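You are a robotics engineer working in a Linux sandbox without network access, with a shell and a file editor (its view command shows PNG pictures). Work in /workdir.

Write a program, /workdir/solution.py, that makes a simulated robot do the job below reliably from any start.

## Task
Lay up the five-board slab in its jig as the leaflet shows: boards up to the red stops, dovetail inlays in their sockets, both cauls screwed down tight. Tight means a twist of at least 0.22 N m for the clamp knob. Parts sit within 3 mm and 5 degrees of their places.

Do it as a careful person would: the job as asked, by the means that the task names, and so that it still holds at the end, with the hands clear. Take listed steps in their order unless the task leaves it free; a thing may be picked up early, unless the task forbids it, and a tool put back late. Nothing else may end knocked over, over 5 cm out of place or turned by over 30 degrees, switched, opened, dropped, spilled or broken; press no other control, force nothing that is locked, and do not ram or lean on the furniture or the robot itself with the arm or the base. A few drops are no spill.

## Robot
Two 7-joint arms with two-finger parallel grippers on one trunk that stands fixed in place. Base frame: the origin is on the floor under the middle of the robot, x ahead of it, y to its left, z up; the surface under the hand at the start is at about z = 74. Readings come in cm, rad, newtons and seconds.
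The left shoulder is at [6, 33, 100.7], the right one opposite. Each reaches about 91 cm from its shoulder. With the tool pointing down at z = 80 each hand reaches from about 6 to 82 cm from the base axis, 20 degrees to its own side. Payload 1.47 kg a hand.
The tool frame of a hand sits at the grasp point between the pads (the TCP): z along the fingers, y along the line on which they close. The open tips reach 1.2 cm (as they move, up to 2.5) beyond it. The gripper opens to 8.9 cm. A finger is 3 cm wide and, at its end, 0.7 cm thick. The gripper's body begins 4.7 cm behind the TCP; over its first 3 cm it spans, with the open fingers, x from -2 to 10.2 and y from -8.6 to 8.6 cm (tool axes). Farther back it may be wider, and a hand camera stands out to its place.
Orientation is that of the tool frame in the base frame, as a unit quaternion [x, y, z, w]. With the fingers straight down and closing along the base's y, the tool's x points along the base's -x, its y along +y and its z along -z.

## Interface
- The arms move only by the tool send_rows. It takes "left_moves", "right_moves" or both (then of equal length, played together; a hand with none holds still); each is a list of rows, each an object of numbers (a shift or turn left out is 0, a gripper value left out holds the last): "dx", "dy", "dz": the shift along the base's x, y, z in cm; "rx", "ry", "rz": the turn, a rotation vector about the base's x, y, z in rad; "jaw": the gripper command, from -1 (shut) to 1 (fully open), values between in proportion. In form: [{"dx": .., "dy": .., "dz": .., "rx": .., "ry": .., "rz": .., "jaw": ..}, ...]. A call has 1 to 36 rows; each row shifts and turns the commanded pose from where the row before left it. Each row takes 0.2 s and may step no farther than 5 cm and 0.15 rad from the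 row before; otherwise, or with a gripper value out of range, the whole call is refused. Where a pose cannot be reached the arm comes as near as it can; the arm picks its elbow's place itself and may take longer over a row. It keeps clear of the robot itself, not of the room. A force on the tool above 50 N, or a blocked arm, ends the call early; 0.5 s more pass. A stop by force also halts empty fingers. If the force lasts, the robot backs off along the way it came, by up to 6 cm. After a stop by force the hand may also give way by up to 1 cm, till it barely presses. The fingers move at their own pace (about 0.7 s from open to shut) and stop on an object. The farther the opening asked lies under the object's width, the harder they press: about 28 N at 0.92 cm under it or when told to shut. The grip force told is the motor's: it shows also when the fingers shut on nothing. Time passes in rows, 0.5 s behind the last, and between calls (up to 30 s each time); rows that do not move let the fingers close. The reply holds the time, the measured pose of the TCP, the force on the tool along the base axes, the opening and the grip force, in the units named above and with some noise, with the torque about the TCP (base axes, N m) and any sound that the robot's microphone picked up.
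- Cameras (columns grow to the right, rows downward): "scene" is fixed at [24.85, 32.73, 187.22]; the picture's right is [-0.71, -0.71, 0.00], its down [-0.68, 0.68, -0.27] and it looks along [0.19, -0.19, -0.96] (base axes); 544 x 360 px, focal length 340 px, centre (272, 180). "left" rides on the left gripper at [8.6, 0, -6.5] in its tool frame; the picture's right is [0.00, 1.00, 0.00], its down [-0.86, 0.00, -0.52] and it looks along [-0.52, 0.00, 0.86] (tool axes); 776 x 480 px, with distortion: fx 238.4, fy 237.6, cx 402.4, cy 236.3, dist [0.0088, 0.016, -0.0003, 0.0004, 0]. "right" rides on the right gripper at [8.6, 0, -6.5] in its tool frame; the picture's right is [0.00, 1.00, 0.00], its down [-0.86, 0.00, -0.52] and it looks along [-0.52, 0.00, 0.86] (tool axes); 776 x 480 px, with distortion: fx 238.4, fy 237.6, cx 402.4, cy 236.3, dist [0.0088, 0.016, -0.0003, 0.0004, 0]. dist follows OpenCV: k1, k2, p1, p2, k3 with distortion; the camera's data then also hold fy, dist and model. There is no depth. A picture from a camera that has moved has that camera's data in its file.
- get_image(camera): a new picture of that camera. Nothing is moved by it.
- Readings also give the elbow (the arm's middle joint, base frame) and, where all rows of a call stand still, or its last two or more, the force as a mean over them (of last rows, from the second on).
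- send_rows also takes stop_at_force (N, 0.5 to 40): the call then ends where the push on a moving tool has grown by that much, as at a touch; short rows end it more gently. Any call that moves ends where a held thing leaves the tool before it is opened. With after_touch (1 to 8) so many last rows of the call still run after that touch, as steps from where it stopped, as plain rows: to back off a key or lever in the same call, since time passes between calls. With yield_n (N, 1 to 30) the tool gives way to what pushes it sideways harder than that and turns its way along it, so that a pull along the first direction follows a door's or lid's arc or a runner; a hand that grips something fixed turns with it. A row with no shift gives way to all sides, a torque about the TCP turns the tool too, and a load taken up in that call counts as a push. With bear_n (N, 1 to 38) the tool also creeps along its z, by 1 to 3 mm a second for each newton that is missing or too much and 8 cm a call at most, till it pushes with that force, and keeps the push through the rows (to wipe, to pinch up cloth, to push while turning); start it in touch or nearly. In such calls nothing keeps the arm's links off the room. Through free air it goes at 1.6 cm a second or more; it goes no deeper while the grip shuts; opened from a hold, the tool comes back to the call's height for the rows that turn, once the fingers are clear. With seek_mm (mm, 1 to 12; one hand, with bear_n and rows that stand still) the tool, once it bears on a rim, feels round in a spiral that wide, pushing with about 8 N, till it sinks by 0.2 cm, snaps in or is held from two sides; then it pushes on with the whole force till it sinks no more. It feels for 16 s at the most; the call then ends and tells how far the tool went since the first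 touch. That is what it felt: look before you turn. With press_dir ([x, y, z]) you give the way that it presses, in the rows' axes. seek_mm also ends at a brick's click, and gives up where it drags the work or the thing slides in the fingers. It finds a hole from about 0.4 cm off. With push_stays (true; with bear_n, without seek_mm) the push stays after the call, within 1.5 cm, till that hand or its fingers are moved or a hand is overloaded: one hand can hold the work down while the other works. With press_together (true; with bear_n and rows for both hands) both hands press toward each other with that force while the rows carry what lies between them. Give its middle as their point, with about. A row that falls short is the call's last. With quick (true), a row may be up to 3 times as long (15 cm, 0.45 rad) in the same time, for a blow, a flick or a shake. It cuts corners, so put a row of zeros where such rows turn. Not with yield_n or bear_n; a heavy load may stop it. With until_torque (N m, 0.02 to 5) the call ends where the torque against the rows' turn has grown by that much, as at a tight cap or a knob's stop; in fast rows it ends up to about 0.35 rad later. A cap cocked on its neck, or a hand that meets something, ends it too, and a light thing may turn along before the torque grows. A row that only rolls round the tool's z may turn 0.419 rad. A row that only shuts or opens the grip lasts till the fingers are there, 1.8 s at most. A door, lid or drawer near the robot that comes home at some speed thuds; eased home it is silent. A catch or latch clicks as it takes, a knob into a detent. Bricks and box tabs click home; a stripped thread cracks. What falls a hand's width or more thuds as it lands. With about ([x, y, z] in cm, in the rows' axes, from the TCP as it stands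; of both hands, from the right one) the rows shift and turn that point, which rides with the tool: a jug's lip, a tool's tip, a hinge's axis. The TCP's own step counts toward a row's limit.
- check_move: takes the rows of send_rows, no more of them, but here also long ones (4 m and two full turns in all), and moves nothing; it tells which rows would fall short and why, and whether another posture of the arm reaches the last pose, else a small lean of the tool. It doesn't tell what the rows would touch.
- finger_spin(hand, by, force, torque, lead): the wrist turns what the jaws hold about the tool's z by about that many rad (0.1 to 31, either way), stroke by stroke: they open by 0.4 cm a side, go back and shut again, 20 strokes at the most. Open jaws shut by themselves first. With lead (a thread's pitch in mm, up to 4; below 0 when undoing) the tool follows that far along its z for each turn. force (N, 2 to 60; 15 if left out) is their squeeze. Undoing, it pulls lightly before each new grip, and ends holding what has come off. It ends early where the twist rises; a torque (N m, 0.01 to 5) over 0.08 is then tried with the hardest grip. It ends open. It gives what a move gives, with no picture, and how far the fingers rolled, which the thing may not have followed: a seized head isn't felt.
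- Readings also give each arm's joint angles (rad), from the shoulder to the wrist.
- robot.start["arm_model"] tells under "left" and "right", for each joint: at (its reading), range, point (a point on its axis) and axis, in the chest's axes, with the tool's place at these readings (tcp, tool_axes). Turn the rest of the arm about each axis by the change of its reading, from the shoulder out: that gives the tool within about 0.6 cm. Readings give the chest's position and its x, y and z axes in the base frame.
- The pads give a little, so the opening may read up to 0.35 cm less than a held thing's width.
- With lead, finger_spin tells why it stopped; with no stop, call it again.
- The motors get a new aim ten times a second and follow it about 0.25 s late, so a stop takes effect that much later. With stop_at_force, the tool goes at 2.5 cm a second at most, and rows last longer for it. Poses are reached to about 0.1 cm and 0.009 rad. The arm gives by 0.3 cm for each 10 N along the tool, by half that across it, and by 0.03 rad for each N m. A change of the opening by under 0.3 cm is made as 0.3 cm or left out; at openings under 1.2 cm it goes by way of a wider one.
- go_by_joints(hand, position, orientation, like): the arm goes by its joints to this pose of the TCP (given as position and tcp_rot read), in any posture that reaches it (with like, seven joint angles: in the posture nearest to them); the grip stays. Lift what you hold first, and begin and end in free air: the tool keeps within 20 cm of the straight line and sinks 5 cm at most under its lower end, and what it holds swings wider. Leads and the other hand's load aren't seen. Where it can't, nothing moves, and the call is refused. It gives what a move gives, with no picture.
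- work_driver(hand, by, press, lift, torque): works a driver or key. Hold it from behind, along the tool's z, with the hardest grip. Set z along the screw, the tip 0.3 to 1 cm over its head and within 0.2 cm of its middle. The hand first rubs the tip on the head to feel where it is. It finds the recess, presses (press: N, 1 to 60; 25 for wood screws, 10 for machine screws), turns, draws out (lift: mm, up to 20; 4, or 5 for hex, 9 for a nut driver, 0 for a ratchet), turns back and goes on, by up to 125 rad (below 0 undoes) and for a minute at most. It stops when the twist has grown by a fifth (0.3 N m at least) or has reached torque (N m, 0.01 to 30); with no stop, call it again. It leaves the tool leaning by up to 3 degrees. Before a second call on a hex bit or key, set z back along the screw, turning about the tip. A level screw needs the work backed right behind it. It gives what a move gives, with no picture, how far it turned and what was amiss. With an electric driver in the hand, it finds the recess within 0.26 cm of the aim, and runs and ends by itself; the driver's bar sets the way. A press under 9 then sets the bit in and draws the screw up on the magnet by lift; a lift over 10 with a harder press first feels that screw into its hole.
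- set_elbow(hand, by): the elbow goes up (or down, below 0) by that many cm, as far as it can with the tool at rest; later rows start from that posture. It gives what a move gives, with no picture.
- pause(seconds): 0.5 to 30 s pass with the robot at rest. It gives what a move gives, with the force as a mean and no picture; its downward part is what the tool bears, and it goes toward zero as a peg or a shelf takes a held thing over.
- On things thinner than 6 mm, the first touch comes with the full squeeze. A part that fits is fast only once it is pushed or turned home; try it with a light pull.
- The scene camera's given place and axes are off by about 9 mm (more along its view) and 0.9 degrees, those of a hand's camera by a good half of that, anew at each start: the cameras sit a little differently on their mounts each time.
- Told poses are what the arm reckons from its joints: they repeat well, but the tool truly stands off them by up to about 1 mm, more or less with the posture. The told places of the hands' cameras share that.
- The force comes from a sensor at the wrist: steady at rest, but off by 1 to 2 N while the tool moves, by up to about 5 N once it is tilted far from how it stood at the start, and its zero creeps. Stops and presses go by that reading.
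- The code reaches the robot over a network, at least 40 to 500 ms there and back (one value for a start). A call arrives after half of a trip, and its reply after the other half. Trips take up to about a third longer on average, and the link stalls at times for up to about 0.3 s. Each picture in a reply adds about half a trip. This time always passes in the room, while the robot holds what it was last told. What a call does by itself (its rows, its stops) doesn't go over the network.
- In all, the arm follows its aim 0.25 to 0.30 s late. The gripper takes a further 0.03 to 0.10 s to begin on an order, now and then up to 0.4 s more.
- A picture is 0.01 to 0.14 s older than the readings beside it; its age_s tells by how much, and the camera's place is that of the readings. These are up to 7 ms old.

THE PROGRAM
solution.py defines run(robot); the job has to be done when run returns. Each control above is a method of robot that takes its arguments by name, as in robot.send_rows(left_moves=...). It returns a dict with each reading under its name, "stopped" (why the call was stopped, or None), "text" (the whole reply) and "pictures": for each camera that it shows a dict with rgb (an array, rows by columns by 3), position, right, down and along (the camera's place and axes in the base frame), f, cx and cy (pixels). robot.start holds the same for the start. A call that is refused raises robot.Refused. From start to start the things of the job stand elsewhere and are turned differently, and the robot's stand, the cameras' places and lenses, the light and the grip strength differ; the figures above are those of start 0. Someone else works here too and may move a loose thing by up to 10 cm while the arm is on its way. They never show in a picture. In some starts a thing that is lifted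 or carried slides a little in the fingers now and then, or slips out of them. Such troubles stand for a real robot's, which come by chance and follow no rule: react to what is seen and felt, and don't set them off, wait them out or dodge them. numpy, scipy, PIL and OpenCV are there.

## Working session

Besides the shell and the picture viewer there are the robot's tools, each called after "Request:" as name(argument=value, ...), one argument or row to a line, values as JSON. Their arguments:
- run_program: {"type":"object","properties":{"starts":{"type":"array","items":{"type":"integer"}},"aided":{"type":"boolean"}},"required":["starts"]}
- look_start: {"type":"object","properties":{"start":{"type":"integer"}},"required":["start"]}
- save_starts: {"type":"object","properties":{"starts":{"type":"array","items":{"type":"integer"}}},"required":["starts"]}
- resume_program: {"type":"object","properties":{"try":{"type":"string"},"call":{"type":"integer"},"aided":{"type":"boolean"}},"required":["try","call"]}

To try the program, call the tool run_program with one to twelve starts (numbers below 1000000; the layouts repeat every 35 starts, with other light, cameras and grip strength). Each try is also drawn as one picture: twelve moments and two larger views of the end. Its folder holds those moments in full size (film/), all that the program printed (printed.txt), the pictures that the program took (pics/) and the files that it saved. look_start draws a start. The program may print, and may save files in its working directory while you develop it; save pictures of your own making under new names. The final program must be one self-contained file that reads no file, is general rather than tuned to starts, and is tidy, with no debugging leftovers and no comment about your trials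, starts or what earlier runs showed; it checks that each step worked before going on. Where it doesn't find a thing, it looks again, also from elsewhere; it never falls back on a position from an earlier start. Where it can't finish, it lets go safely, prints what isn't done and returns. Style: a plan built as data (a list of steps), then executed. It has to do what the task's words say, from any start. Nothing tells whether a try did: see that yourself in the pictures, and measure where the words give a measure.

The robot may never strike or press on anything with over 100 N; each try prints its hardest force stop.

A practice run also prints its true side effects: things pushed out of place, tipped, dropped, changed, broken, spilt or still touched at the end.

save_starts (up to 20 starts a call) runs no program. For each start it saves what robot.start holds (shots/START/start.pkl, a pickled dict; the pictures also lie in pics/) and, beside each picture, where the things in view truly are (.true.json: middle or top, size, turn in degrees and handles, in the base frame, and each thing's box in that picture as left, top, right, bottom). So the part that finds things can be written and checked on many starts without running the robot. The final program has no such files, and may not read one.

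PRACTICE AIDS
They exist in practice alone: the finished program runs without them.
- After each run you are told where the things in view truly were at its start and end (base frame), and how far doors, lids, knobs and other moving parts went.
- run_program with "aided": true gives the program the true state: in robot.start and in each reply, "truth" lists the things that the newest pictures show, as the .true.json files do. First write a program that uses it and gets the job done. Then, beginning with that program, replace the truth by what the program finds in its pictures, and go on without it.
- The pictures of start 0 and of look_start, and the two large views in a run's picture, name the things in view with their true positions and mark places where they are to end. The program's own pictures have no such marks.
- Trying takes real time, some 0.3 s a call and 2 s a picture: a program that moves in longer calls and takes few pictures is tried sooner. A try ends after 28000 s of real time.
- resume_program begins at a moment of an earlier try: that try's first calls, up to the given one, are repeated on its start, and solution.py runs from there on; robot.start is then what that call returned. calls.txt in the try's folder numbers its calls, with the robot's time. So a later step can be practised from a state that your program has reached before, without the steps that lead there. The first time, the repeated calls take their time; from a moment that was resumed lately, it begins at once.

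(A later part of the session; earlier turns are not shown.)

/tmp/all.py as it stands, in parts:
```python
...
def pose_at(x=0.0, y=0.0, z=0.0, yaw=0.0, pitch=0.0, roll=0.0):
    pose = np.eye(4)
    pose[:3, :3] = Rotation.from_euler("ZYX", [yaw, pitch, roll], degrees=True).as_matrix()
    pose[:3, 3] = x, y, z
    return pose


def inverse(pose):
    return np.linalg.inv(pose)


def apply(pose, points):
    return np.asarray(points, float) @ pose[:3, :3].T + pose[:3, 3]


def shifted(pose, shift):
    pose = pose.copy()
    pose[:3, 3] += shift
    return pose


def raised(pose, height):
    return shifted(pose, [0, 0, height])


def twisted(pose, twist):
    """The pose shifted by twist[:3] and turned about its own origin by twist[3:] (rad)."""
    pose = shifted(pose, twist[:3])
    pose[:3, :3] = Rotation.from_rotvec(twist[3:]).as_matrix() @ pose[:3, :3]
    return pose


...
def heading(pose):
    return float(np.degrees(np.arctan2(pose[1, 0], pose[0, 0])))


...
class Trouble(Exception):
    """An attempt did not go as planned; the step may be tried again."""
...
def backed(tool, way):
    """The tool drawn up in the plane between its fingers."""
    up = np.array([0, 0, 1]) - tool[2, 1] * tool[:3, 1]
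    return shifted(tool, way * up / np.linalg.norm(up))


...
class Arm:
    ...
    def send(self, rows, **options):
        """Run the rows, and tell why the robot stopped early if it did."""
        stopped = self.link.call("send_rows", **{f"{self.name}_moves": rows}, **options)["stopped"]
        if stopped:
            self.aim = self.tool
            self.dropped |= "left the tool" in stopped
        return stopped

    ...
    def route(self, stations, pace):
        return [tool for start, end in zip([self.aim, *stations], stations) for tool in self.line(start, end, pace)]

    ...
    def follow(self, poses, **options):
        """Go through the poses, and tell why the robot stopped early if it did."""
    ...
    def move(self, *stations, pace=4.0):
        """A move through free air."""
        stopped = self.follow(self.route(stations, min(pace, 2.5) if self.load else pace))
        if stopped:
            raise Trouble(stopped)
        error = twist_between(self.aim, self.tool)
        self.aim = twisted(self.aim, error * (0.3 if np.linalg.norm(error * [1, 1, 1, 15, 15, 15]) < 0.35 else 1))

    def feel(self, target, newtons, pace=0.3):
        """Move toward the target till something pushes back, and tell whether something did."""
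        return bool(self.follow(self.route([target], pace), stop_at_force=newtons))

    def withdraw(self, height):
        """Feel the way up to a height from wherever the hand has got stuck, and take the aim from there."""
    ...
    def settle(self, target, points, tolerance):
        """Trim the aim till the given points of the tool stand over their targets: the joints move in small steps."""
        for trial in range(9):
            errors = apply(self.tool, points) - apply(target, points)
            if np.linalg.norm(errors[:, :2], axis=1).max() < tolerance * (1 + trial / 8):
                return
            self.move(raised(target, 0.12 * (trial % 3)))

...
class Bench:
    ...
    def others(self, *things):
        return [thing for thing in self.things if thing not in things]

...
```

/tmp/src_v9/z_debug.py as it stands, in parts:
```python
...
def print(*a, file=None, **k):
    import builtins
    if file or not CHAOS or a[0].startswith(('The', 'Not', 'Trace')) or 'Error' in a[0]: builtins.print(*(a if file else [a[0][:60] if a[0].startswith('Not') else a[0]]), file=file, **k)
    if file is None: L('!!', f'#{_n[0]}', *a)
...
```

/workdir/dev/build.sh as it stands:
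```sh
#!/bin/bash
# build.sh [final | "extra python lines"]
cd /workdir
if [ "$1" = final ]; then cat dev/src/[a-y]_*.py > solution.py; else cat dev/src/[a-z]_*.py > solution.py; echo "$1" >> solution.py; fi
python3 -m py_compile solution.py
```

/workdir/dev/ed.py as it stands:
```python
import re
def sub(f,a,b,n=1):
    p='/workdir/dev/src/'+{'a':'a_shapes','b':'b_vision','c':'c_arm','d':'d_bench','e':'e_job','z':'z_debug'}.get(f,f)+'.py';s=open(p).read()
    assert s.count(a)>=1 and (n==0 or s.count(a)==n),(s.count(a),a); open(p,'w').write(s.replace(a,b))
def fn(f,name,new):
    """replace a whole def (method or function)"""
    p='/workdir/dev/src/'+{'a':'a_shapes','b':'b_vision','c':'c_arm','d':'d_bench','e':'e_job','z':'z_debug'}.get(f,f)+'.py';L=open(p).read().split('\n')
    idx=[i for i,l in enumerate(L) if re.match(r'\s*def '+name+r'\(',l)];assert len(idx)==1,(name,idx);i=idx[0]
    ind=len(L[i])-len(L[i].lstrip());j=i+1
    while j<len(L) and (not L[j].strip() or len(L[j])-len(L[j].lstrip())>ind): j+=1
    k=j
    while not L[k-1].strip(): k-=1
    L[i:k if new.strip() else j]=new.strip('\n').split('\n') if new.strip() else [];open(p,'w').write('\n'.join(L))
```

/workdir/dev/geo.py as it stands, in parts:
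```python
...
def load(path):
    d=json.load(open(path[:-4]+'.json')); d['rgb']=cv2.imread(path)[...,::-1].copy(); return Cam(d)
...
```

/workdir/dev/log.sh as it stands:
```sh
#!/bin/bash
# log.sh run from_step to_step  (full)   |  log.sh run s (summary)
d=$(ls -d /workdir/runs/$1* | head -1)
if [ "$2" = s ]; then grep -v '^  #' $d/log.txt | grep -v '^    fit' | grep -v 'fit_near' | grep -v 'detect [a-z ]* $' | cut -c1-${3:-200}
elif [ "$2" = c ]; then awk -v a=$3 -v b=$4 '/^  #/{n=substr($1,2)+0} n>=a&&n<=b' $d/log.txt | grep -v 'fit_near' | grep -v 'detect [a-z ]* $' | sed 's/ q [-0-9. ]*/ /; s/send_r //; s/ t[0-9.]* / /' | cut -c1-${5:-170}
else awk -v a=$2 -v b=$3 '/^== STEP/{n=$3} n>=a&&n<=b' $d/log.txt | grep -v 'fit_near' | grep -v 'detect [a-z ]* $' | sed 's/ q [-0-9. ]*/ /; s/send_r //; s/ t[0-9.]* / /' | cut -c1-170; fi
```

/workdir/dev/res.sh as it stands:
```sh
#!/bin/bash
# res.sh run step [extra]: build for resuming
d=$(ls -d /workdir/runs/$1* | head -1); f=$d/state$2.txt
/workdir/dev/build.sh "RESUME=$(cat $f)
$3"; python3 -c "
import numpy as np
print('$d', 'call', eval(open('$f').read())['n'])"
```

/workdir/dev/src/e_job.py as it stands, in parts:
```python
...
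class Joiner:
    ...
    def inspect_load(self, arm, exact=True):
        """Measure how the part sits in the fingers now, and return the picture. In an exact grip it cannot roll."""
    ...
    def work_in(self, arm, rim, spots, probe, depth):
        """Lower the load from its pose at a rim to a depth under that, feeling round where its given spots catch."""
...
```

Request:
resume_program(
  try="034_start217",
  call=486,
  aided=true,
)

```text
start 217: the program ran to its end; ended at 1760 s after 630 calls; force stops 0; side effects: none; picture: runs/035_start217/film.png
truly, at the start (base frame, cm): grey slab board middle [50.4, 45.5, 75.0], turned -89.0 degrees; dovetail inlay middle [44.1, -25.0, 75.2], turned 20.0 degrees; dovetail inlay middle [36.4, -26.4, 75.2], turned 151.0 degrees; pink slab board middle [76.0, 42.1, 75.0], turned -63.0 degrees; dovetail inlay middle [31.8, -34.4, 75.2], turned 99.0 degrees; dovetail inlay middle [46.6, -41.4, 75.2], turned 143.0 degrees; cream slab board middle [35.5, 45.7, 75.0], turned -90.0 degrees; dovetail inlay middle [46.1, -47.2, 75.2], turned 50.0 degrees; red slab board middle [61.0, 42.6, 75.0], turned -87.0 degrees; dovetail inlay middle [56.3, -29.9, 75.2], turned 77.0 degrees; dovetail inlay middle [71.3, -19.2, 75.2], turned -32.0 degrees; brown slab board middle [42.8, 40.0, 75.0], turned -93.0 degrees; clamping caul middle [48.7, -8.4, 75.0], turned -97.0 degrees; clamping caul middle [50.8, -17.2, 75.0], turned -87.0 degrees; clamp knob middle [51.7, -23.3, 75.0], turned -2.0 degrees; clamp knob middle [71.5, -40.1, 75.0], turned -20.0 degrees
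truly, at the end (base frame, cm): grey slab board middle [42.7, 10.0, 78.0], turned -90.0 degrees; dovetail inlay middle [49.4, 12.0, 79.2], turned 91.0 degrees; dovetail inlay middle [58.2, 14.4, 79.2], turned -90.0 degrees; pink slab board middle [47.2, 10.0, 78.0], turned -90.0 degrees; dovetail inlay middle [44.9, 16.0, 79.2], turned 90.0 degrees; cream slab board middle [51.6, 10.0, 78.0], turned -90.0 degrees; dovetail inlay middle [58.2, 4.9, 79.2], turned 90.0 degrees; red slab board middle [56.0, 10.0, 78.0], turned -90.0 degrees; dovetail inlay middle [53.8, 8.7, 79.2], turned 90.0 degrees; dovetail inlay middle [45.0, 7.1, 79.2], turned 90.0 degrees; brown slab board middle [60.4, 10.0, 78.0], turned -90.0 degrees; clamping caul middle [50.5, 20.5, 80.0], turned -90.0 degrees; clamping caul middle [50.5, -0.6, 80.0], turned 90.0 degrees; clamp knob middle [51.7, -23.3, 75.0], turned -2.0 degrees; clamp knob middle [71.5, -40.1, 75.0], turned -20.0 degrees; clamp knob middle [38.6, -34.8, 75.0], turned 73.0 degrees
fit the left caul: the caul is not clear in the fingers
fit the left caul: the caul slipped out of the fingers
fit the left caul: the caul catches and does not go in
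fit the left caul: the caul catches and does not go in
```

```bash
cd /workdir; grep -c . runs/035_start217/log.txt; grep -E "INJECT|!!|aim_at|release|== STEP| pick " runs/035_start217/log.txt | cut -c1-170; dev/log.sh 035_start217 c 503 580 | grep -v "^  #[0-9]* l 1 \|PIC" | cut -c1-120 | head -70
```

```text
1328
== STEP 19 fit the left caul after call 486 cpu 1
 > pick left caul (48.80 -8.32 73.94|-7.1 -0.0 0.0) grip (5.70 0.00 2.74|0.0 0.0 0.0) exact True load (-5.65 -0.00 2.75|0.0 0.1 0.0)
    fit aim_at_studs seen 0.33 sup 0.72 [0.05 0.02 0.01] [ 0. -0.  0.]
INJECT 0 -0.35 -0.6
!! #556 fit the left caul: the caul is not clear in the fingers
!! #560 fit the left caul: the caul slipped out of the fingers
 > pick left caul (50.91 -17.15 73.95|2.7 0.1 0.0) grip (-5.70 0.00 2.74|180.0 0.0 0.0) exact True load (-5.72 0.00 2.70|180.0 -0.1 0.0)
    fit aim_at_studs seen 0.33 sup 0.74 [0.07 0.01 0.01] [ 0. -0. -0.]
INJECT 0 -0.45 -1.9
!! #785 fit the left caul: the caul catches and does not go in
 > release caul in jig (1.07 -27.06 -2.18|2.9 19.0 0.1)
 > pick left caul (51.99 -17.32 73.94|2.8 0.1 0.0) grip (-5.70 0.00 2.74|180.0 0.0 0.0) exact True load (-5.75 0.00 2.77|180.0 0.1 0.0)
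    fit aim_at_studs seen 0.33 sup 0.75 [0.02 0.02 0.01] [ 0. -0.  0.]
!! #1008 fit the left caul: the caul catches and does not go in
 > release caul in jig (0.85 -27.33 3.11|2.7 -32.2 0.1)
 > pick left caul (41.19 7.45 78.92|109.6 -0.0 -0.0) grip (-5.70 0.00 2.74|180.0 0.0 0.0) exact True load (-5.64 0.00 2.80|180.0 -0.8 0.0)
    fit aim_at_studs seen 0.33 sup 0.69 [0.04 0.02 0.01] [ 0. -0.  0.]
 > release caul in jig (0.04 10.74 5.05|-179.9 -0.4 -0.1)
== STEP 20 fit the right caul after call 1090 cpu 160
 > pick left caul (52.01 -17.52 73.97|-177.4 -0.1 -0.0) grip (5.70 0.00 2.74|0.0 0.0 0.0) exact True load (-5.79 -0.00 2.85|0.0 0.0 0.0)
    fit aim_at_studs seen 0.24 sup 0.87 [ 0.04 -0.01  0.  ] [-0. -0. -0.]
 > release caul in jig (0.10 -10.30 5.01|0.2 0.2 -0.1)
== STEP 21 run down the far left knob after call 1116 cpu 161
 > inspect_load (-5.65 -0.00 2.68|0.0 -0.2 0.0)
  #504 l 6 (56.06 20.33 86.60|-0.1 -0.2 0.2) F [-0.1, -0.3, -1.1] Tz 0.0 w 3.0 
    fit aim_at_studs seen 0.33 sup 0.72 [0.05 0.02 0.01] [ 0. -0.  0.]
INJECT 0 -0.35 -0.6
  #505 l 4 (56.12 20.24 85.21|-0.0 -0.3 0.1) F [-0.1, -0.3, -1.2] Tz 0.02 w 3.0 
  #509 l 9 (56.21 20.19 85.05|-0.6 0.0 0.0) F [-5.9, 2.3, 14.2] Tz -0.05 w 3.0 
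 > inspect_load (-5.68 -0.00 2.71|0.0 0.0 0.0)
  #512 l 5 (56.16 20.19 85.47|-0.6 -0.1 -0.2) F [0.0, -0.1, -1.1] Tz 0.0 w 3.0 
  #514 l 8 (56.17 20.25 84.76|-0.6 -0.7 -0.1) F [-3.0, 0.9, 9.2] Tz -0.06 w 3.0 
 > inspect_load (-5.65 -0.00 2.77|0.0 1.0 0.0)
  #517 l 5 (56.14 20.21 85.46|-0.2 1.1 0.1) F [0.0, -0.4, -1.1] Tz -0.01 w 3.0 
  #519 l 7 (56.22 19.96 85.00|-0.5 0.8 0.2) F [-5.5, 0.8, 14.3] Tz -0.03 w 3.0 
 > inspect_load (-5.68 -0.00 2.73|0.0 0.7 0.0)
  #522 l 5 (56.19 19.97 85.41|-0.3 0.6 0.1) F [-0.1, -0.3, -1.1] Tz 0.0 w 3.0 
  #524 l 7 (56.31 20.34 84.98|-0.5 0.6 0.2) F [-7.8, 1.5, 14.8] Tz -0.03 w 3.0 
 > inspect_load (-5.68 -0.00 2.71|0.0 0.5 0.0)
  #527 l 5 (56.25 20.35 85.44|-0.3 0.6 0.1) F [0.2, -0.3, -1.1] Tz 0.0 w 3.0 
 > inspect_load (-5.68 -0.00 2.67|0.0 0.4 0.0)
  #531 l 7 (56.16 20.12 84.98|-0.3 0.1 -0.2) F [-4.3, 1.3, 13.9] Tz -0.02 w 3.0 
 > inspect_load (-5.68 -0.00 2.58|0.0 -0.3 0.0)
  #534 l 5 (55.99 20.16 85.35|-0.3 -0.5 0.2) F [0.0, -0.3, -1.0] Tz 0.0 w 3.0 
  #536 l 8 (56.31 19.97 84.95|-0.3 -0.2 0.2) F [-5.3, 0.3, 13.9] Tz 0.01 w 3.0 
 > inspect_load (-5.68 -0.00 2.56|0.0 -0.4 0.0)
  #539 l 5 (56.24 20.09 85.37|-0.3 -0.7 -0.1) F [0.1, -0.3, -1.1] Tz 0.0 w 3.0 
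  #541 l 8 (56.17 20.42 84.47|-0.5 -0.9 -0.2) F [-1.8, -0.9, 5.8] Tz -0.01 w 3.0 
    TRUE load off (tool axes) [-0.02  0.16  0.22] tilt 3 yaw -91.0 clamping caul
 > inspect_load (-5.71 -0.00 2.69|0.0 1.7 0.0)
  #544 l 5 (56.23 20.52 85.24|-0.5 1.6 0.2) F [0.1, -0.5, -0.9] Tz 0.0 w 3.0 
  #554 l 8 (56.26 19.88 84.58|-0.5 1.3 0.2) F [-3.5, 5.5, 8.1] Tz -0.92 w 3.08 
!! #556 fit the left caul: the caul is not clear in the fingers
  #557 l 12 stop_at=15 (55.75 19.85 88.04|-0.5 1.8 0.5) F [-6.5, 4.5, -4.3] Tz -0.86 w 3.08 
    TRUE load off (tool axes) [0.19 0.02 1.23] tilt 12 yaw -92.0 clamping caul
  #558 l 5 stop_at=15 (55.58 19.85 88.82|-0.4 2.3 0.4) F [-8.0, 4.3, -7.0] Tz -0.81 w 3.08 
    TRUE load off (tool axes) [0.19 0.02 1.56] tilt 14 yaw -91.0 clamping caul
  #559 l 2 (55.59 19.86 88.88|-0.4 2.2 0.4) F [-8.51, 4.33, -6.39] Tz -0.82 w 3.08 
  #560 l 21 (55.22 -5.18 89.50|-4.5 -0.4 -0.8) F [0.1, -0.4, -0.1] Tz 0.01 w 0.0 {'stopped': 'stopped in row 13 (left ha
!! #560 fit the left caul: the caul slipped out of the fingers
 > lose caul (49.54 -4.77 86.77|-4.4 -2.1 -0.8) by recover TRUE []
  #562 l 7 stop_at=15 (55.22 -5.15 91.92|-4.6 -0.5 -0.9) F [0.1, -0.3, 0.1] Tz 0.0 w 1.2 
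  #563 l 2 (55.22 -5.15 91.89|-4.6 -0.5 -0.9) F [0.04, -0.38, 0.04] Tz 0.0 w 1.2 
  #564 r 2 (40.07 -58.06 101.95|0.1 0.2 0.3) F [0.78, -0.46, -0.55] Tz 0.02 w 8.88 
  #565 l 8 (48.60 -3.64 89.97|-49.8 0.1 -0.0) F [-0.1, -0.1, -0.1] Tz 0.0 w 1.2 
  #569 l 9 (48.13 -4.80 89.99|-0.1 0.2 -0.0) F [-0.1, -0.6, 0.1] Tz 0.0 w 8.83 
  #572 l 9 (48.62 -5.88 89.95|50.1 -0.1 0.2) F [-0.1, -0.3, 0.0] Tz 0.01 w 8.83 
 > look_round caul [49.5  -4.76 76.44] 10 views 3 -> None TRUE [('clamp', [44.9, 9.4, 81.2], -143.0, 7), ('clamp', [50.8
    fit fit_either_way seen 0.56 sup 0.92 [ 0.01  0.02 -0.  ] [-0.  -0.   0.1]
    fit re-observe caul seen 0.56 sup 0.92 col 0.97 [0.01 0.02]
    fit fit_either_way seen 0.72 sup 0.22 [ 0.    0.91 -0.  ] [-0.   0.   0.4]
    fit fit_either_way seen 0.51 sup 0.72 [0.09 0.   0.  ] [-0.  0.  0.]
    fit re-observe caul seen 0.51 sup 0.72 col 0.97 [0.09 0.  ]
    fit fit_either_way seen 0.71 sup 0.37 [ 0.75 -0.02  0.  ] [-0.   0.   0.7]
    fit fit_either_way seen 1.00 sup 0.95 [ 0.02  0.02 -0.01] [-0.  -0.   0.1]
    fit re-observe caul seen 1.00 sup 0.95 col 0.96 [0.02 0.02]
    fit fit_either_way seen 0.58 sup 0.40 [ 0.41  0.11 -0.  ] [-0.  -0.   0.7]
    fit fit_either_way seen 0.96 sup 0.46 [ 1.04  0.06 -0.  ] [-0.  -0.   0.9]
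  #575 l 15 (40.56 -6.08 89.98|-49.8 -0.1 0.2) F [0.2, -0.3, 0.0] Tz 0.01 w 8.83 
  #578 l 9 (40.09 -7.12 89.95|0.0 0.0 0.2) F [0.0, -0.4, 0.0] Tz 0.01 w 8.83 
```

```bash
cd /workdir; cat > /tmp/p.py <<'E'
exec(open('/workdir/dev/ed.py').read())
fn('c','withdraw','''    def withdraw(self, height):
        """Feel the way up to a height from wherever the hand has got stuck, giving way to what pushes it sideways."""
        for _ in range(16):
            rest = height - self.tool[2, 3]
            if rest > 0.5:
                give = np.clip(0.12 * (self.force - np.clip(self.force, -2, 2)), -0.5, 0.5) * [1, 1, 0]
                with suppress(Trouble):
                    self.feel(shifted(backed(self.aim, min(rest, 1.0)), give), 10, 0.5)
        self.send([{}, {}])
        self.aim = self.tool
''')
fn('e','work_in','''    def work_in(self, arm, rim, spots, probe, depth):
        """Lower the load from its pose at a rim to a depth under that, feeling round where its given spots catch."""
        def sunk():
            return rim[2, 3] - apply(arm.tool @ arm.load_pose, spots)[:, 2].max()

        margin, across = (0.3, 0.2) if arm.load.kind.small else (0.9, 0.55)
        for trial in range(20):
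            aside = np.sqrt(trial / 19) * np.array([0.32 * np.cos(2.4 * trial), across * np.sin(2.4 * trial), 0])
            start = shifted(rim, apply(pose_at(yaw=heading(arm.aim)), aside))
            tool = start @ inverse(arm.load_pose)
            arm.move(raised(tool, margin), pace=1)
            arm.settle(raised(tool, margin), apply(arm.load_pose, spots), 0.04 * len(spots))
            arm.follow(arm.route([raised(arm.aim, tool[2, 3] - probe - arm.aim[2, 3])], 0.2))
            if not arm.load.kind.small:
                self.inspect_load(arm)
            entered = sunk() > 0.55 * probe
            if entered and depth > probe:
                arm.feel(raised(arm.aim, probe - depth - 0.9), 7, 0.2)
            if entered and sunk() > depth - 0.4:
                return
            arm.move(raised(start, margin + 0.3 + entered) @ inverse(arm.load_pose), pace=0.5)
            if entered or trial % 4 == 3 or not arm.load.kind.small:
                self.inspect_load(arm)
        raise Trouble(f"the {arm.load.kind.name} catches and does not go in")
''')
E
python3 /tmp/p.py; dev/res.sh 034_start217 19 "$(cat /tmp/inj.txt)"
```

```text
/workdir/runs/034_start217 call 486
```

Request:
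resume_program(
  try="034_start217",
  call=486,
  aided=true,
)

```text
start 217: the program ran to its end; ended at 1278 s after 365 calls; force stops 0; side effects: none; picture: runs/036_start217/film.png
truly, at the start (base frame, cm): grey slab board middle [50.4, 45.5, 75.0], turned -89.0 degrees; dovetail inlay middle [44.1, -25.0, 75.2], turned 20.0 degrees; dovetail inlay middle [36.4, -26.4, 75.2], turned 151.0 degrees; pink slab board middle [76.0, 42.1, 75.0], turned -63.0 degrees; dovetail inlay middle [31.8, -34.4, 75.2], turned 99.0 degrees; dovetail inlay middle [46.6, -41.4, 75.2], turned 143.0 degrees; cream slab board middle [35.5, 45.7, 75.0], turned -90.0 degrees; dovetail inlay middle [46.1, -47.2, 75.2], turned 50.0 degrees; red slab board middle [61.0, 42.6, 75.0], turned -87.0 degrees; dovetail inlay middle [56.3, -29.9, 75.2], turned 77.0 degrees; dovetail inlay middle [71.3, -19.2, 75.2], turned -32.0 degrees; brown slab board middle [42.8, 40.0, 75.0], turned -93.0 degrees; clamping caul middle [48.7, -8.4, 75.0], turned -97.0 degrees; clamping caul middle [50.8, -17.2, 75.0], turned -87.0 degrees; clamp knob middle [51.7, -23.3, 75.0], turned -2.0 degrees; clamp knob middle [71.5, -40.1, 75.0], turned -20.0 degrees
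truly, at the end (base frame, cm): grey slab board middle [42.8, 10.0, 78.0], turned -90.0 degrees; dovetail inlay middle [49.4, 12.0, 79.2], turned 91.0 degrees; dovetail inlay middle [58.2, 14.4, 79.2], turned -90.0 degrees; pink slab board middle [47.2, 10.0, 78.0], turned -90.0 degrees; dovetail inlay middle [45.0, 16.1, 79.2], turned 90.0 degrees; dovetail inlay middle [49.4, 3.9, 79.2], turned -90.0 degrees; cream slab board middle [51.6, 10.0, 78.0], turned -90.0 degrees; dovetail inlay middle [58.2, 4.9, 79.2], turned 90.0 degrees; red slab board middle [56.0, 10.0, 78.0], turned -90.0 degrees; dovetail inlay middle [53.8, 8.7, 79.2], turned 90.0 degrees; dovetail inlay middle [45.0, 7.1, 79.2], turned 90.0 degrees; brown slab board middle [60.4, 10.0, 78.0], turned -90.0 degrees; clamping caul middle [50.5, 20.5, 80.0], turned -90.0 degrees; clamping caul middle [50.5, -0.6, 80.0], turned -90.0 degrees; clamp knob middle [51.7, -23.3, 75.0], turned -2.0 degrees; clamp knob middle [38.6, -34.8, 75.0], turned 73.0 degrees
fit the left caul: the caul catches and does not go in
fit the left caul: the caul is not clear in the fingers
```

```bash
cd /workdir; grep -E "INJECT|!!|aim_at|release|== STEP| pick " runs/036_start217/log.txt | cut -c1-120; python3 - <<'E'
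import re
L=open('/workdir/runs/036_start217/log.txt').read().split('INJECT')
for part in L[1:]:
    part=part.split(' > release')[0].split('\n');print('---')
    for i,l in enumerate(part):
        m=re.match(r'  #(\d+) t\S+ send_r l (\d+) (stop_at=\d+ )?(\(.*?\)) F (\[.*?\]) Tz (\S+)',l)
        if m and (int(m[2])>=9 or m[3]):
            nxt=next((x for x in part[i+1:i+6] if 'inspect_load' in x or '!!' in x),'')
            print(m[1],m[3] or '',m[4],m[5],m[6],nxt[16:60] if not m[3] else '')
E
```

```text
== STEP 19 fit the left caul after call 486 cpu 1
 > pick left caul (48.78 -8.32 73.95|-7.1 -0.0 0.0) grip (5.70 0.00 2.74|0.0 0.0 0.0) exact True load (-5.70 -0.00 2.71|
    fit aim_at_studs seen 0.33 sup 0.78 [0.05 0.03 0.  ] [ 0. -0.  0.]
INJECT 0 -0.35 -0.6
!! #654 fit the left caul: the caul catches and does not go in
 > release caul in jig (-1.64 -18.21 0.27|-7.2 3.0 0.0)
 > pick left caul (50.88 -17.14 73.93|2.7 0.0 -0.0) grip (-5.70 0.00 2.74|180.0 0.0 0.0) exact True load (-5.75 0.00 2.8
    fit aim_at_studs seen 0.33 sup 0.73 [0.03 0.03 0.  ] [ 0. -0.  0.]
INJECT 0 -0.45 -1.9
!! #773 fit the left caul: the caul is not clear in the fingers
 > release caul in jig (-0.04 -27.03 -0.87|2.6 16.0 -0.0)
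 > pick left caul (48.76 -8.42 73.93|-7.4 0.0 0.1) grip (5.70 0.00 2.74|0.0 0.0 0.0) exact True load (-5.65 -0.00 2.60|0
    fit aim_at_studs seen 0.33 sup 0.78 [0.03 0.03 0.01] [ 0. -0.  0.]
 > release caul in jig (0.05 10.76 5.08|-0.0 0.2 0.0)
== STEP 20 fit the right caul after call 823 cpu 25
 > pick right caul (51.13 -17.46 73.95|-177.6 0.0 -0.0) grip (-5.70 0.00 2.74|180.0 0.0 0.0) exact True load (-5.79 0.00
    fit aim_at_studs seen 0.23 sup 0.91 [-0.04 -0.03  0.01] [-0. -0. -0.]
 > release caul in jig (-0.09 -10.52 4.99|180.0 -0.3 -0.0)
== STEP 21 run down the far left knob after call 851 cpu 26
---
509  (56.20 20.15 85.07|-0.2 -0.5 0.1) [-5.6, 0.8, 13.6] -0.01 (-5.72 -0.00 2.71|0.0 -0.3 0.0)
517  (56.17 20.28 85.07|-0.2 -0.8 0.1) [-4.2, 1.3, 13.1] -0.02 (-5.72 -0.00 2.60|0.0 -1.2 0.0)
526  (56.20 19.98 85.05|-0.3 -1.1 0.1) [-5.6, 0.5, 13.5] 0.0 (-5.72 -0.00 2.62|0.0 -1.1 0.0)
533  (56.25 20.35 85.04|-0.3 -1.1 0.2) [-6.5, 1.4, 12.7] 0.0 (-5.70 -0.00 2.59|0.0 -1.2 0.0)
540  (56.08 20.17 85.02|-0.5 -1.6 0.2) [-6.0, 2.4, 14.4] 0.0 (-5.75 -0.00 2.46|0.0 -2.0 0.0)
547  (56.38 20.02 85.02|-0.3 -2.1 0.1) [-3.9, 1.1, 12.9] 0.0 (-5.73 -0.00 2.42|0.0 -2.5 0.0)
554  (56.15 20.44 84.84|-0.3 -2.7 0.1) [-4.7, 0.0, 10.1] 0.03 (-5.73 -0.00 2.43|0.0 -1.9 0.0)
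561  (56.10 19.87 84.99|-0.5 -1.6 0.1) [-5.5, 0.6, 13.7] 0.0 (-5.73 -0.00 2.45|0.0 -1.8 0.0)
568  (56.29 20.25 84.96|-0.5 -1.9 -0.2) [-7.5, 1.5, 14.5] 0.01 (-5.77 -0.00 2.36|0.0 -2.3 0.0)
575  (55.97 20.31 84.43|-0.5 -3.1 0.2) [-0.8, 1.1, 3.7] -0.04 (-5.72 -0.00 2.62|0.0 0.3 0.0)
582  (56.43 19.79 84.95|-0.6 1.5 -0.0) [-4.1, 1.1, 13.0] 0.01 (-5.74 -0.00 2.77|0.0 1.6 0.0)
591  (56.51 20.53 84.92|-0.7 1.1 -0.1) [-2.8, 0.8, 12.4] -0.01 (-5.74 -0.00 2.64|0.0 0.9 0.0)
599  (56.18 19.96 84.90|-0.2 0.5 -0.1) [-2.4, 0.8, 12.6] -0.01 (-5.73 -0.00 2.59|0.0 0.4 0.0)
606  (56.53 20.09 84.89|-0.6 0.3 -0.1) [-5.7, 0.7, 13.7] 0.03 (-5.73 -0.00 2.54|0.0 0.2 0.0)
614  (56.16 20.58 84.87|-0.6 0.0 0.1) [-5.3, 0.6, 13.3] 0.01 (-5.74 -0.00 2.49|0.0 -0.3 0.0)
621  (56.24 19.70 84.85|-0.3 -0.3 0.1) [-4.2, 1.2, 13.1] -0.03 (-5.72 -0.00 2.47|0.0 -0.4 0.0)
628  (56.49 20.53 84.86|-0.3 -0.5 -0.1) [-4.3, 1.3, 13.2] -0.01 (-5.73 -0.00 2.43|0.0 -0.7 0.0)
635  (56.01 20.20 84.85|-0.3 -0.7 0.0) [-4.1, 1.1, 12.9] 0.0 (-5.76 -0.00 2.38|0.0 -1.1 0.0)
642  (56.51 19.79 84.81|-0.5 -1.0 0.1) [-3.8, 1.6, 13.2] -0.02 (-5.77 -0.00 2.41|0.0 -0.9 0.0)
649  (56.18 20.75 84.02|-0.3 -0.9 -0.1) [1.2, -0.1, 1.1] 0.0 (-5.75 -0.00 2.17|0.0 -3.2 0.0)
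655 stop_at=10  (56.15 20.73 86.86|-0.3 -3.2 -0.1) [-0.2, -0.3, -1.2] 0.02 
656 stop_at=10  (56.14 20.77 87.92|-0.3 -3.2 -0.1) [0.1, -0.2, -1.3] 0.01 
657 stop_at=10  (56.07 20.72 88.86|-0.3 -3.2 -0.1) [-0.1, -0.3, -1.3] 0.01 
658 stop_at=10  (56.10 20.68 89.87|-0.3 -3.2 -0.1) [0.2, -0.3, -1.4] 0.0 
659 stop_at=10  (56.07 20.75 90.40|-0.3 -3.2 -0.2) [0.1, -0.3, -1.3] 0.01 
661  (54.36 -8.98 81.14|-7.2 -0.5 0.0) [-0.1, -0.3, -0.9] 0.01 
662 stop_at=4  (54.48 -9.08 76.42|-7.2 -0.5 0.0) [0.2, -1.1, 0.5] 0.03 
---
693  (56.28 19.94 85.06|-1.7 -0.3 0.2) [-7.2, 1.4, 12.5] 0.05 (-5.76 0.00 2.84|180.0 -0.2 0.0)
700  (56.24 20.03 84.96|-1.6 -0.3 0.1) [-3.6, 0.7, 8.9] 0.02 (-5.72 0.00 2.88|180.0 -0.9 0.0)
707  (56.40 19.74 85.14|-1.7 1.7 0.2) [-4.4, 1.3, 12.7] 0.01 (-5.75 0.00 2.90|180.0 -1.3 0.0)
714  (56.32 20.09 85.06|-1.6 1.0 0.2) [-8.5, 1.6, 14.2] 0.03 (-5.74 0.00 2.94|180.0 -1.5 0.0)
722  (56.13 19.93 84.41|-1.7 1.0 0.1) [1.3, 0.0, 2.8] 0.0 (-5.65 0.00 3.26|180.0 -5.5 0.0)
729  (56.66 19.80 85.09|-1.5 6.9 0.6) [-5.2, 1.9, 13.9] -0.01 (-5.64 0.00 3.37|180.0 -6.4 0.0)
736  (56.47 20.24 85.10|-1.6 6.5 0.0) [-6.3, 0.7, 14.2] 0.03 (-5.63 0.00 3.36|180.0 -6.2 0.0)
743  (56.46 19.63 85.08|-1.5 6.4 0.3) [-5.5, 1.9, 14.2] -0.01 (-5.64 0.00 3.35|180.0 -6.2 0.0)
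750  (56.72 20.02 85.08|-1.6 6.4 0.1) [-5.8, 0.7, 13.9] 0.01 (-5.65 0.00 3.31|180.0 -6.0 0.0)
757  (56.32 20.10 84.35|-1.5 5.4 0.0) [0.6, 0.6, 2.7] 0.05 (-5.55 0.00 3.70|180.0 -10.4 0.0)
771  (57.21 19.51 85.10|-1.7 15.7 -0.0) [-17.5, 5.6, 5.4] -0.87 left caul: the caul is not clear in the fing
774 stop_at=10  (57.11 19.87 85.85|-0.9 14.5 -0.5) [-7.3, 2.2, -2.8] -0.39 
775 stop_at=10  (56.92 19.91 87.06|-0.9 13.8 -0.5) [-2.0, 2.1, -2.3] -0.41 
776 stop_at=10  (56.84 19.91 87.95|-0.9 13.7 -0.4) [-3.0, 2.0, -3.0] -0.42 
777 stop_at=10  (56.80 19.87 88.97|-0.9 13.7 -0.4) [-3.1, 1.7, -3.0] -0.41 
778 stop_at=10  (56.88 19.84 89.92|-0.1 13.6 -0.8) [-0.2, -0.1, -1.0] 0.0 
780  (45.10 -17.33 83.42|-177.4 0.2 0.1) [-0.1, -0.5, 0.3] -0.02 
782 stop_at=4  (45.12 -17.42 77.39|-177.4 0.2 0.0) [-0.8, 0.0, 0.8] 0.06 
```

```bash
cd /workdir; cat > /tmp/p.py <<'E'
exec(open('/workdir/dev/ed.py').read())
fn('e','work_in','''    def work_in(self, arm, rim, spots, probe, depth):
        """Lower the load from its pose at a rim to a depth under that, feeling round where its given spots catch.

        Each spot goes round its own spiral, which starts anew wherever it has gone in without the others.
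        """
        def sunk():
            return rim[2, 3] - apply(arm.tool @ arm.load_pose, spots)[:, 2]

        small, facing = arm.load.kind.small, pose_at(yaw=heading(arm.aim))
        margin, across = (0.3, 0.2) if small else (0.9, 0.5)
        levers = apply(rim, spots) - rim[:3, 3]
        centres, misses = np.zeros_like(levers), np.zeros(len(spots))
        for trial in range(20):
            spirals = np.c_[0.32 * np.cos(2.4 * misses), across * np.sin(2.4 * misses), np.zeros(len(spots))]
            asides = centres + apply(facing, spirals * np.sqrt(misses / 19)[:, None])
            turn = np.cross(levers, asides).sum(axis=0) / max(np.sum(levers ** 2), 1)
            start = twisted(rim, np.r_[asides.mean(axis=0), turn])
            tool = start @ inverse(arm.load_pose)
            arm.move(raised(tool, margin), pace=1)
            arm.settle(raised(tool, margin), apply(arm.load_pose, spots), 0.04 * len(spots))
            arm.follow(arm.route([raised(arm.aim, tool[2, 3] - probe - arm.aim[2, 3])], 0.2))
            if not small:
                self.inspect_load(arm)
            free = sunk() > 0.55 * probe
            entered = free.all()
            if entered and depth > probe:
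                arm.feel(raised(arm.aim, probe - depth - 0.9), 7, 0.2)
            if entered and sunk().min() > depth - 0.4:
                return
            free &= ~entered
            centres[free], misses = asides[free], np.where(free, 0, misses + 1)
            arm.move(raised(start, margin + 0.3 + entered) @ inverse(arm.load_pose), pace=0.5)
            if entered or trial % 4 == 3 or not small:
                self.inspect_load(arm)
        raise Trouble(f"the {arm.load.kind.name} catches and does not go in")
''')
E
python3 /tmp/p.py; sed -i 's/_errs=\[.*/_errs=[(0,-.25,-.6),(.1,.15,-.7)]/' /tmp/inj.txt; dev/res.sh 034_start217 19 "$(cat /tmp/inj.txt)"; cat > /tmp/tr.py <<'E'
import re,sys
L=open(f'/workdir/runs/{sys.argv[1]}/log.txt').read().split('INJECT')
for part in L[1:]:
    part=part.split(' > release')[0].split('\n');print('---')
    for i,l in enumerate(part):
        m=re.match(r'  #(\d+) t\S+ send_r [lr] (\d+) (stop_at=\d+ )?(\(.*?\)) F (\[.*?\]) Tz (\S+)',l)
        if m and (int(m[2])>=9 or m[3]):
            nxt=next((x for x in part[i+1:i+6] if 'inspect_load' in x or '!!' in x),'')
            print(m[1],m[3] or '',m[4],m[5],m[6],nxt[16:60] if not m[3] else '')
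E
```

```text
/workdir/runs/034_start217 call 486
```

Request:
resume_program(
  try="034_start217",
  call=486,
  aided=true,
)

```text
start 217: the program ran to its end; ended at 1116 s after 213 calls; force stops 0; side effects: none; picture: runs/037_start217/film.png
truly, at the start (base frame, cm): grey slab board middle [50.4, 45.5, 75.0], turned -89.0 degrees; dovetail inlay middle [44.1, -25.0, 75.2], turned 20.0 degrees; dovetail inlay middle [36.4, -26.4, 75.2], turned 151.0 degrees; pink slab board middle [76.0, 42.1, 75.0], turned -63.0 degrees; dovetail inlay middle [31.8, -34.4, 75.2], turned 99.0 degrees; dovetail inlay middle [46.6, -41.4, 75.2], turned 143.0 degrees; cream slab board middle [35.5, 45.7, 75.0], turned -90.0 degrees; dovetail inlay middle [46.1, -47.2, 75.2], turned 50.0 degrees; red slab board middle [61.0, 42.6, 75.0], turned -87.0 degrees; dovetail inlay middle [56.3, -29.9, 75.2], turned 77.0 degrees; dovetail inlay middle [71.3, -19.2, 75.2], turned -32.0 degrees; brown slab board middle [42.8, 40.0, 75.0], turned -93.0 degrees; clamping caul middle [48.7, -8.4, 75.0], turned -97.0 degrees; clamping caul middle [50.8, -17.2, 75.0], turned -87.0 degrees; clamp knob middle [51.7, -23.3, 75.0], turned -2.0 degrees; clamp knob middle [71.5, -40.1, 75.0], turned -20.0 degrees
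truly, at the end (base frame, cm): grey slab board middle [42.8, 10.0, 78.0], turned -90.0 degrees; dovetail inlay middle [49.4, 12.0, 79.2], turned 91.0 degrees; dovetail inlay middle [58.2, 14.4, 79.2], turned -90.0 degrees; pink slab board middle [47.2, 10.0, 78.0], turned -90.0 degrees; dovetail inlay middle [45.0, 16.1, 79.2], turned 90.0 degrees; cream slab board middle [51.6, 10.0, 78.0], turned -90.0 degrees; dovetail inlay middle [58.2, 4.9, 79.2], turned 90.0 degrees; red slab board middle [56.0, 10.0, 78.0], turned -90.0 degrees; dovetail inlay middle [53.8, 8.7, 79.2], turned 90.0 degrees; dovetail inlay middle [45.0, 7.0, 79.2], turned 90.0 degrees; brown slab board middle [60.4, 10.0, 78.0], turned -90.0 degrees; clamping caul middle [50.5, -0.6, 80.0], turned -90.0 degrees; clamping caul middle [50.6, 20.5, 80.0], turned 90.0 degrees; clamp knob middle [51.7, -23.3, 75.0], turned -2.0 degrees; clamp knob middle [71.5, -40.1, 75.0], turned -20.0 degrees; clamp knob middle [38.6, -34.8, 75.0], turned 73.0 degrees
fit the left caul: the caul is not clear in the fingers
```

```bash
cd /workdir; python3 /tmp/tr.py 037_start217
```

```text
---
507  (56.26 20.28 85.05|-0.3 -0.2 0.1) [-4.2, 1.3, 13.5] 0.0 (-5.74 -0.00 2.63|0.0 -0.7 0.0)
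514  (56.18 20.38 84.67|-0.3 -1.1 0.0) [-4.8, 1.1, 9.4] 0.03 (-5.71 -0.00 2.80|0.0 1.2 0.0)
521  (56.26 20.20 84.81|-0.8 0.3 0.1) [-4.1, 0.0, 9.8] 0.02 (-5.71 -0.00 2.83|0.0 1.8 0.0)
528  (56.35 20.45 84.92|-0.3 1.9 -0.1) [-8.6, 1.7, 14.8] 0.02 (-5.71 -0.00 2.87|0.0 2.3 0.0)
535  (56.24 20.29 84.34|-0.7 1.8 0.3) [0.0, 0.5, 3.4] 0.02 (-5.65 -0.00 3.19|0.0 6.0 0.0)
543  (56.49 20.22 84.85|-1.3 6.3 0.2) [-7.9, 1.6, 14.3] 0.0 (-5.60 -0.00 3.29|0.0 7.0 0.0)
550  (56.36 20.54 84.13|-0.2 6.5 -0.1) [-0.3, -0.1, 2.2] 0.01 (-5.51 -0.00 3.67|0.0 11.7 0.0)
557  (56.51 20.14 84.12|-1.3 11.6 0.1) [-0.1, 0.0, 1.9] 0.0 (-5.28 -0.00 4.16|0.0 16.9 0.0)
564  (56.86 20.42 84.64|-0.7 16.7 0.0) [-6.9, 1.4, 13.0] 0.02 (-5.28 -0.00 4.24|0.0 18.0 0.0)
571  (56.75 20.46 84.19|-0.7 17.9 0.1) [1.0, 0.0, 4.7] 0.01 (-5.19 -0.00 4.54|0.0 21.7 0.0)
578  (57.01 20.10 84.06|-1.4 24.0 -0.1) [-3.4, 0.8, 6.9] 0.03 (-4.85 -0.00 5.08|0.0 27.9 0.0)
588  (57.09 20.60 83.64|0.2 28.2 0.2) [-0.1, -0.2, -1.1] -0.01 (-4.83 -0.00 5.09|0.0 28.4 0.0)
591 stop_at=7  (57.12 20.60 81.83|0.2 28.2 0.2) [-0.5, 0.3, 0.4] -0.01 
592  (57.10 20.59 86.51|-0.5 28.5 -0.3) [-0.3, -0.1, -1.3] -0.01 (-4.82 -0.00 5.09|0.0 28.4 0.0)
596  (57.03 20.18 83.98|-1.2 28.1 0.1) [0.2, 0.3, 5.1] 0.02 (-5.13 -0.00 5.62|0.0 31.8 0.0)
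604  (58.71 20.22 84.28|-1.1 35.4 0.2) [-20.5, 0.6, 10.4] 0.05 (-5.41 -0.00 6.48|0.0 36.4 0.0)
610 stop_at=10  (58.73 20.30 86.55|-1.0 35.4 0.2) [-12.5, -0.3, -3.5] 0.11 
611 stop_at=10  (58.53 20.34 87.75|-0.9 34.7 0.1) [-5.6, -0.4, -2.8] 0.12 
612 stop_at=10  (58.29 20.38 88.94|-0.9 34.4 0.1) [-0.3, -0.1, -1.1] -0.01 
613 stop_at=10  (58.34 20.43 89.93|-0.9 34.4 0.1) [-0.3, 0.2, -1.1] 0.01 
615 stop_at=6  (42.19 19.92 89.96|-1.1 33.5 0.0) [-0.2, -0.1, -1.2] -0.01 
616 stop_at=6  (40.07 2.30 89.92|-4.9 13.5 -1.0) [0.1, -0.2, -1.3] 0.0 
617 stop_at=6  (43.43 -9.01 87.37|-7.0 0.6 -0.3) [-1.5, -0.3, 0.0] 0.05 
618 stop_at=6  (54.54 -9.03 81.08|-7.1 0.3 -0.1) [-0.3, 0.0, 0.2] -0.01 
619 stop_at=4  (54.53 -8.98 76.43|-7.1 0.3 -0.1) [0.1, -0.3, 0.6] 0.01 
---
651  (56.31 20.71 84.26|-0.6 -0.3 0.0) [-0.3, -0.1, 0.6] 0.01 (-5.81 0.00 2.47|180.0 3.0 0.0)
658  (56.27 20.70 85.10|-0.5 -3.3 0.1) [-7.6, 1.4, 14.4] 0.01 (-5.82 0.00 2.42|180.0 3.6 0.0)
665  (56.21 20.69 84.23|-0.0 -3.7 0.1) [-0.3, -0.6, -1.1] 0.04 (-5.84 0.00 2.41|180.0 3.6 0.0)
668 stop_at=7  (56.19 20.64 81.70|-0.0 -3.4 0.1) [0.0, -0.3, -0.1] 0.02 
```

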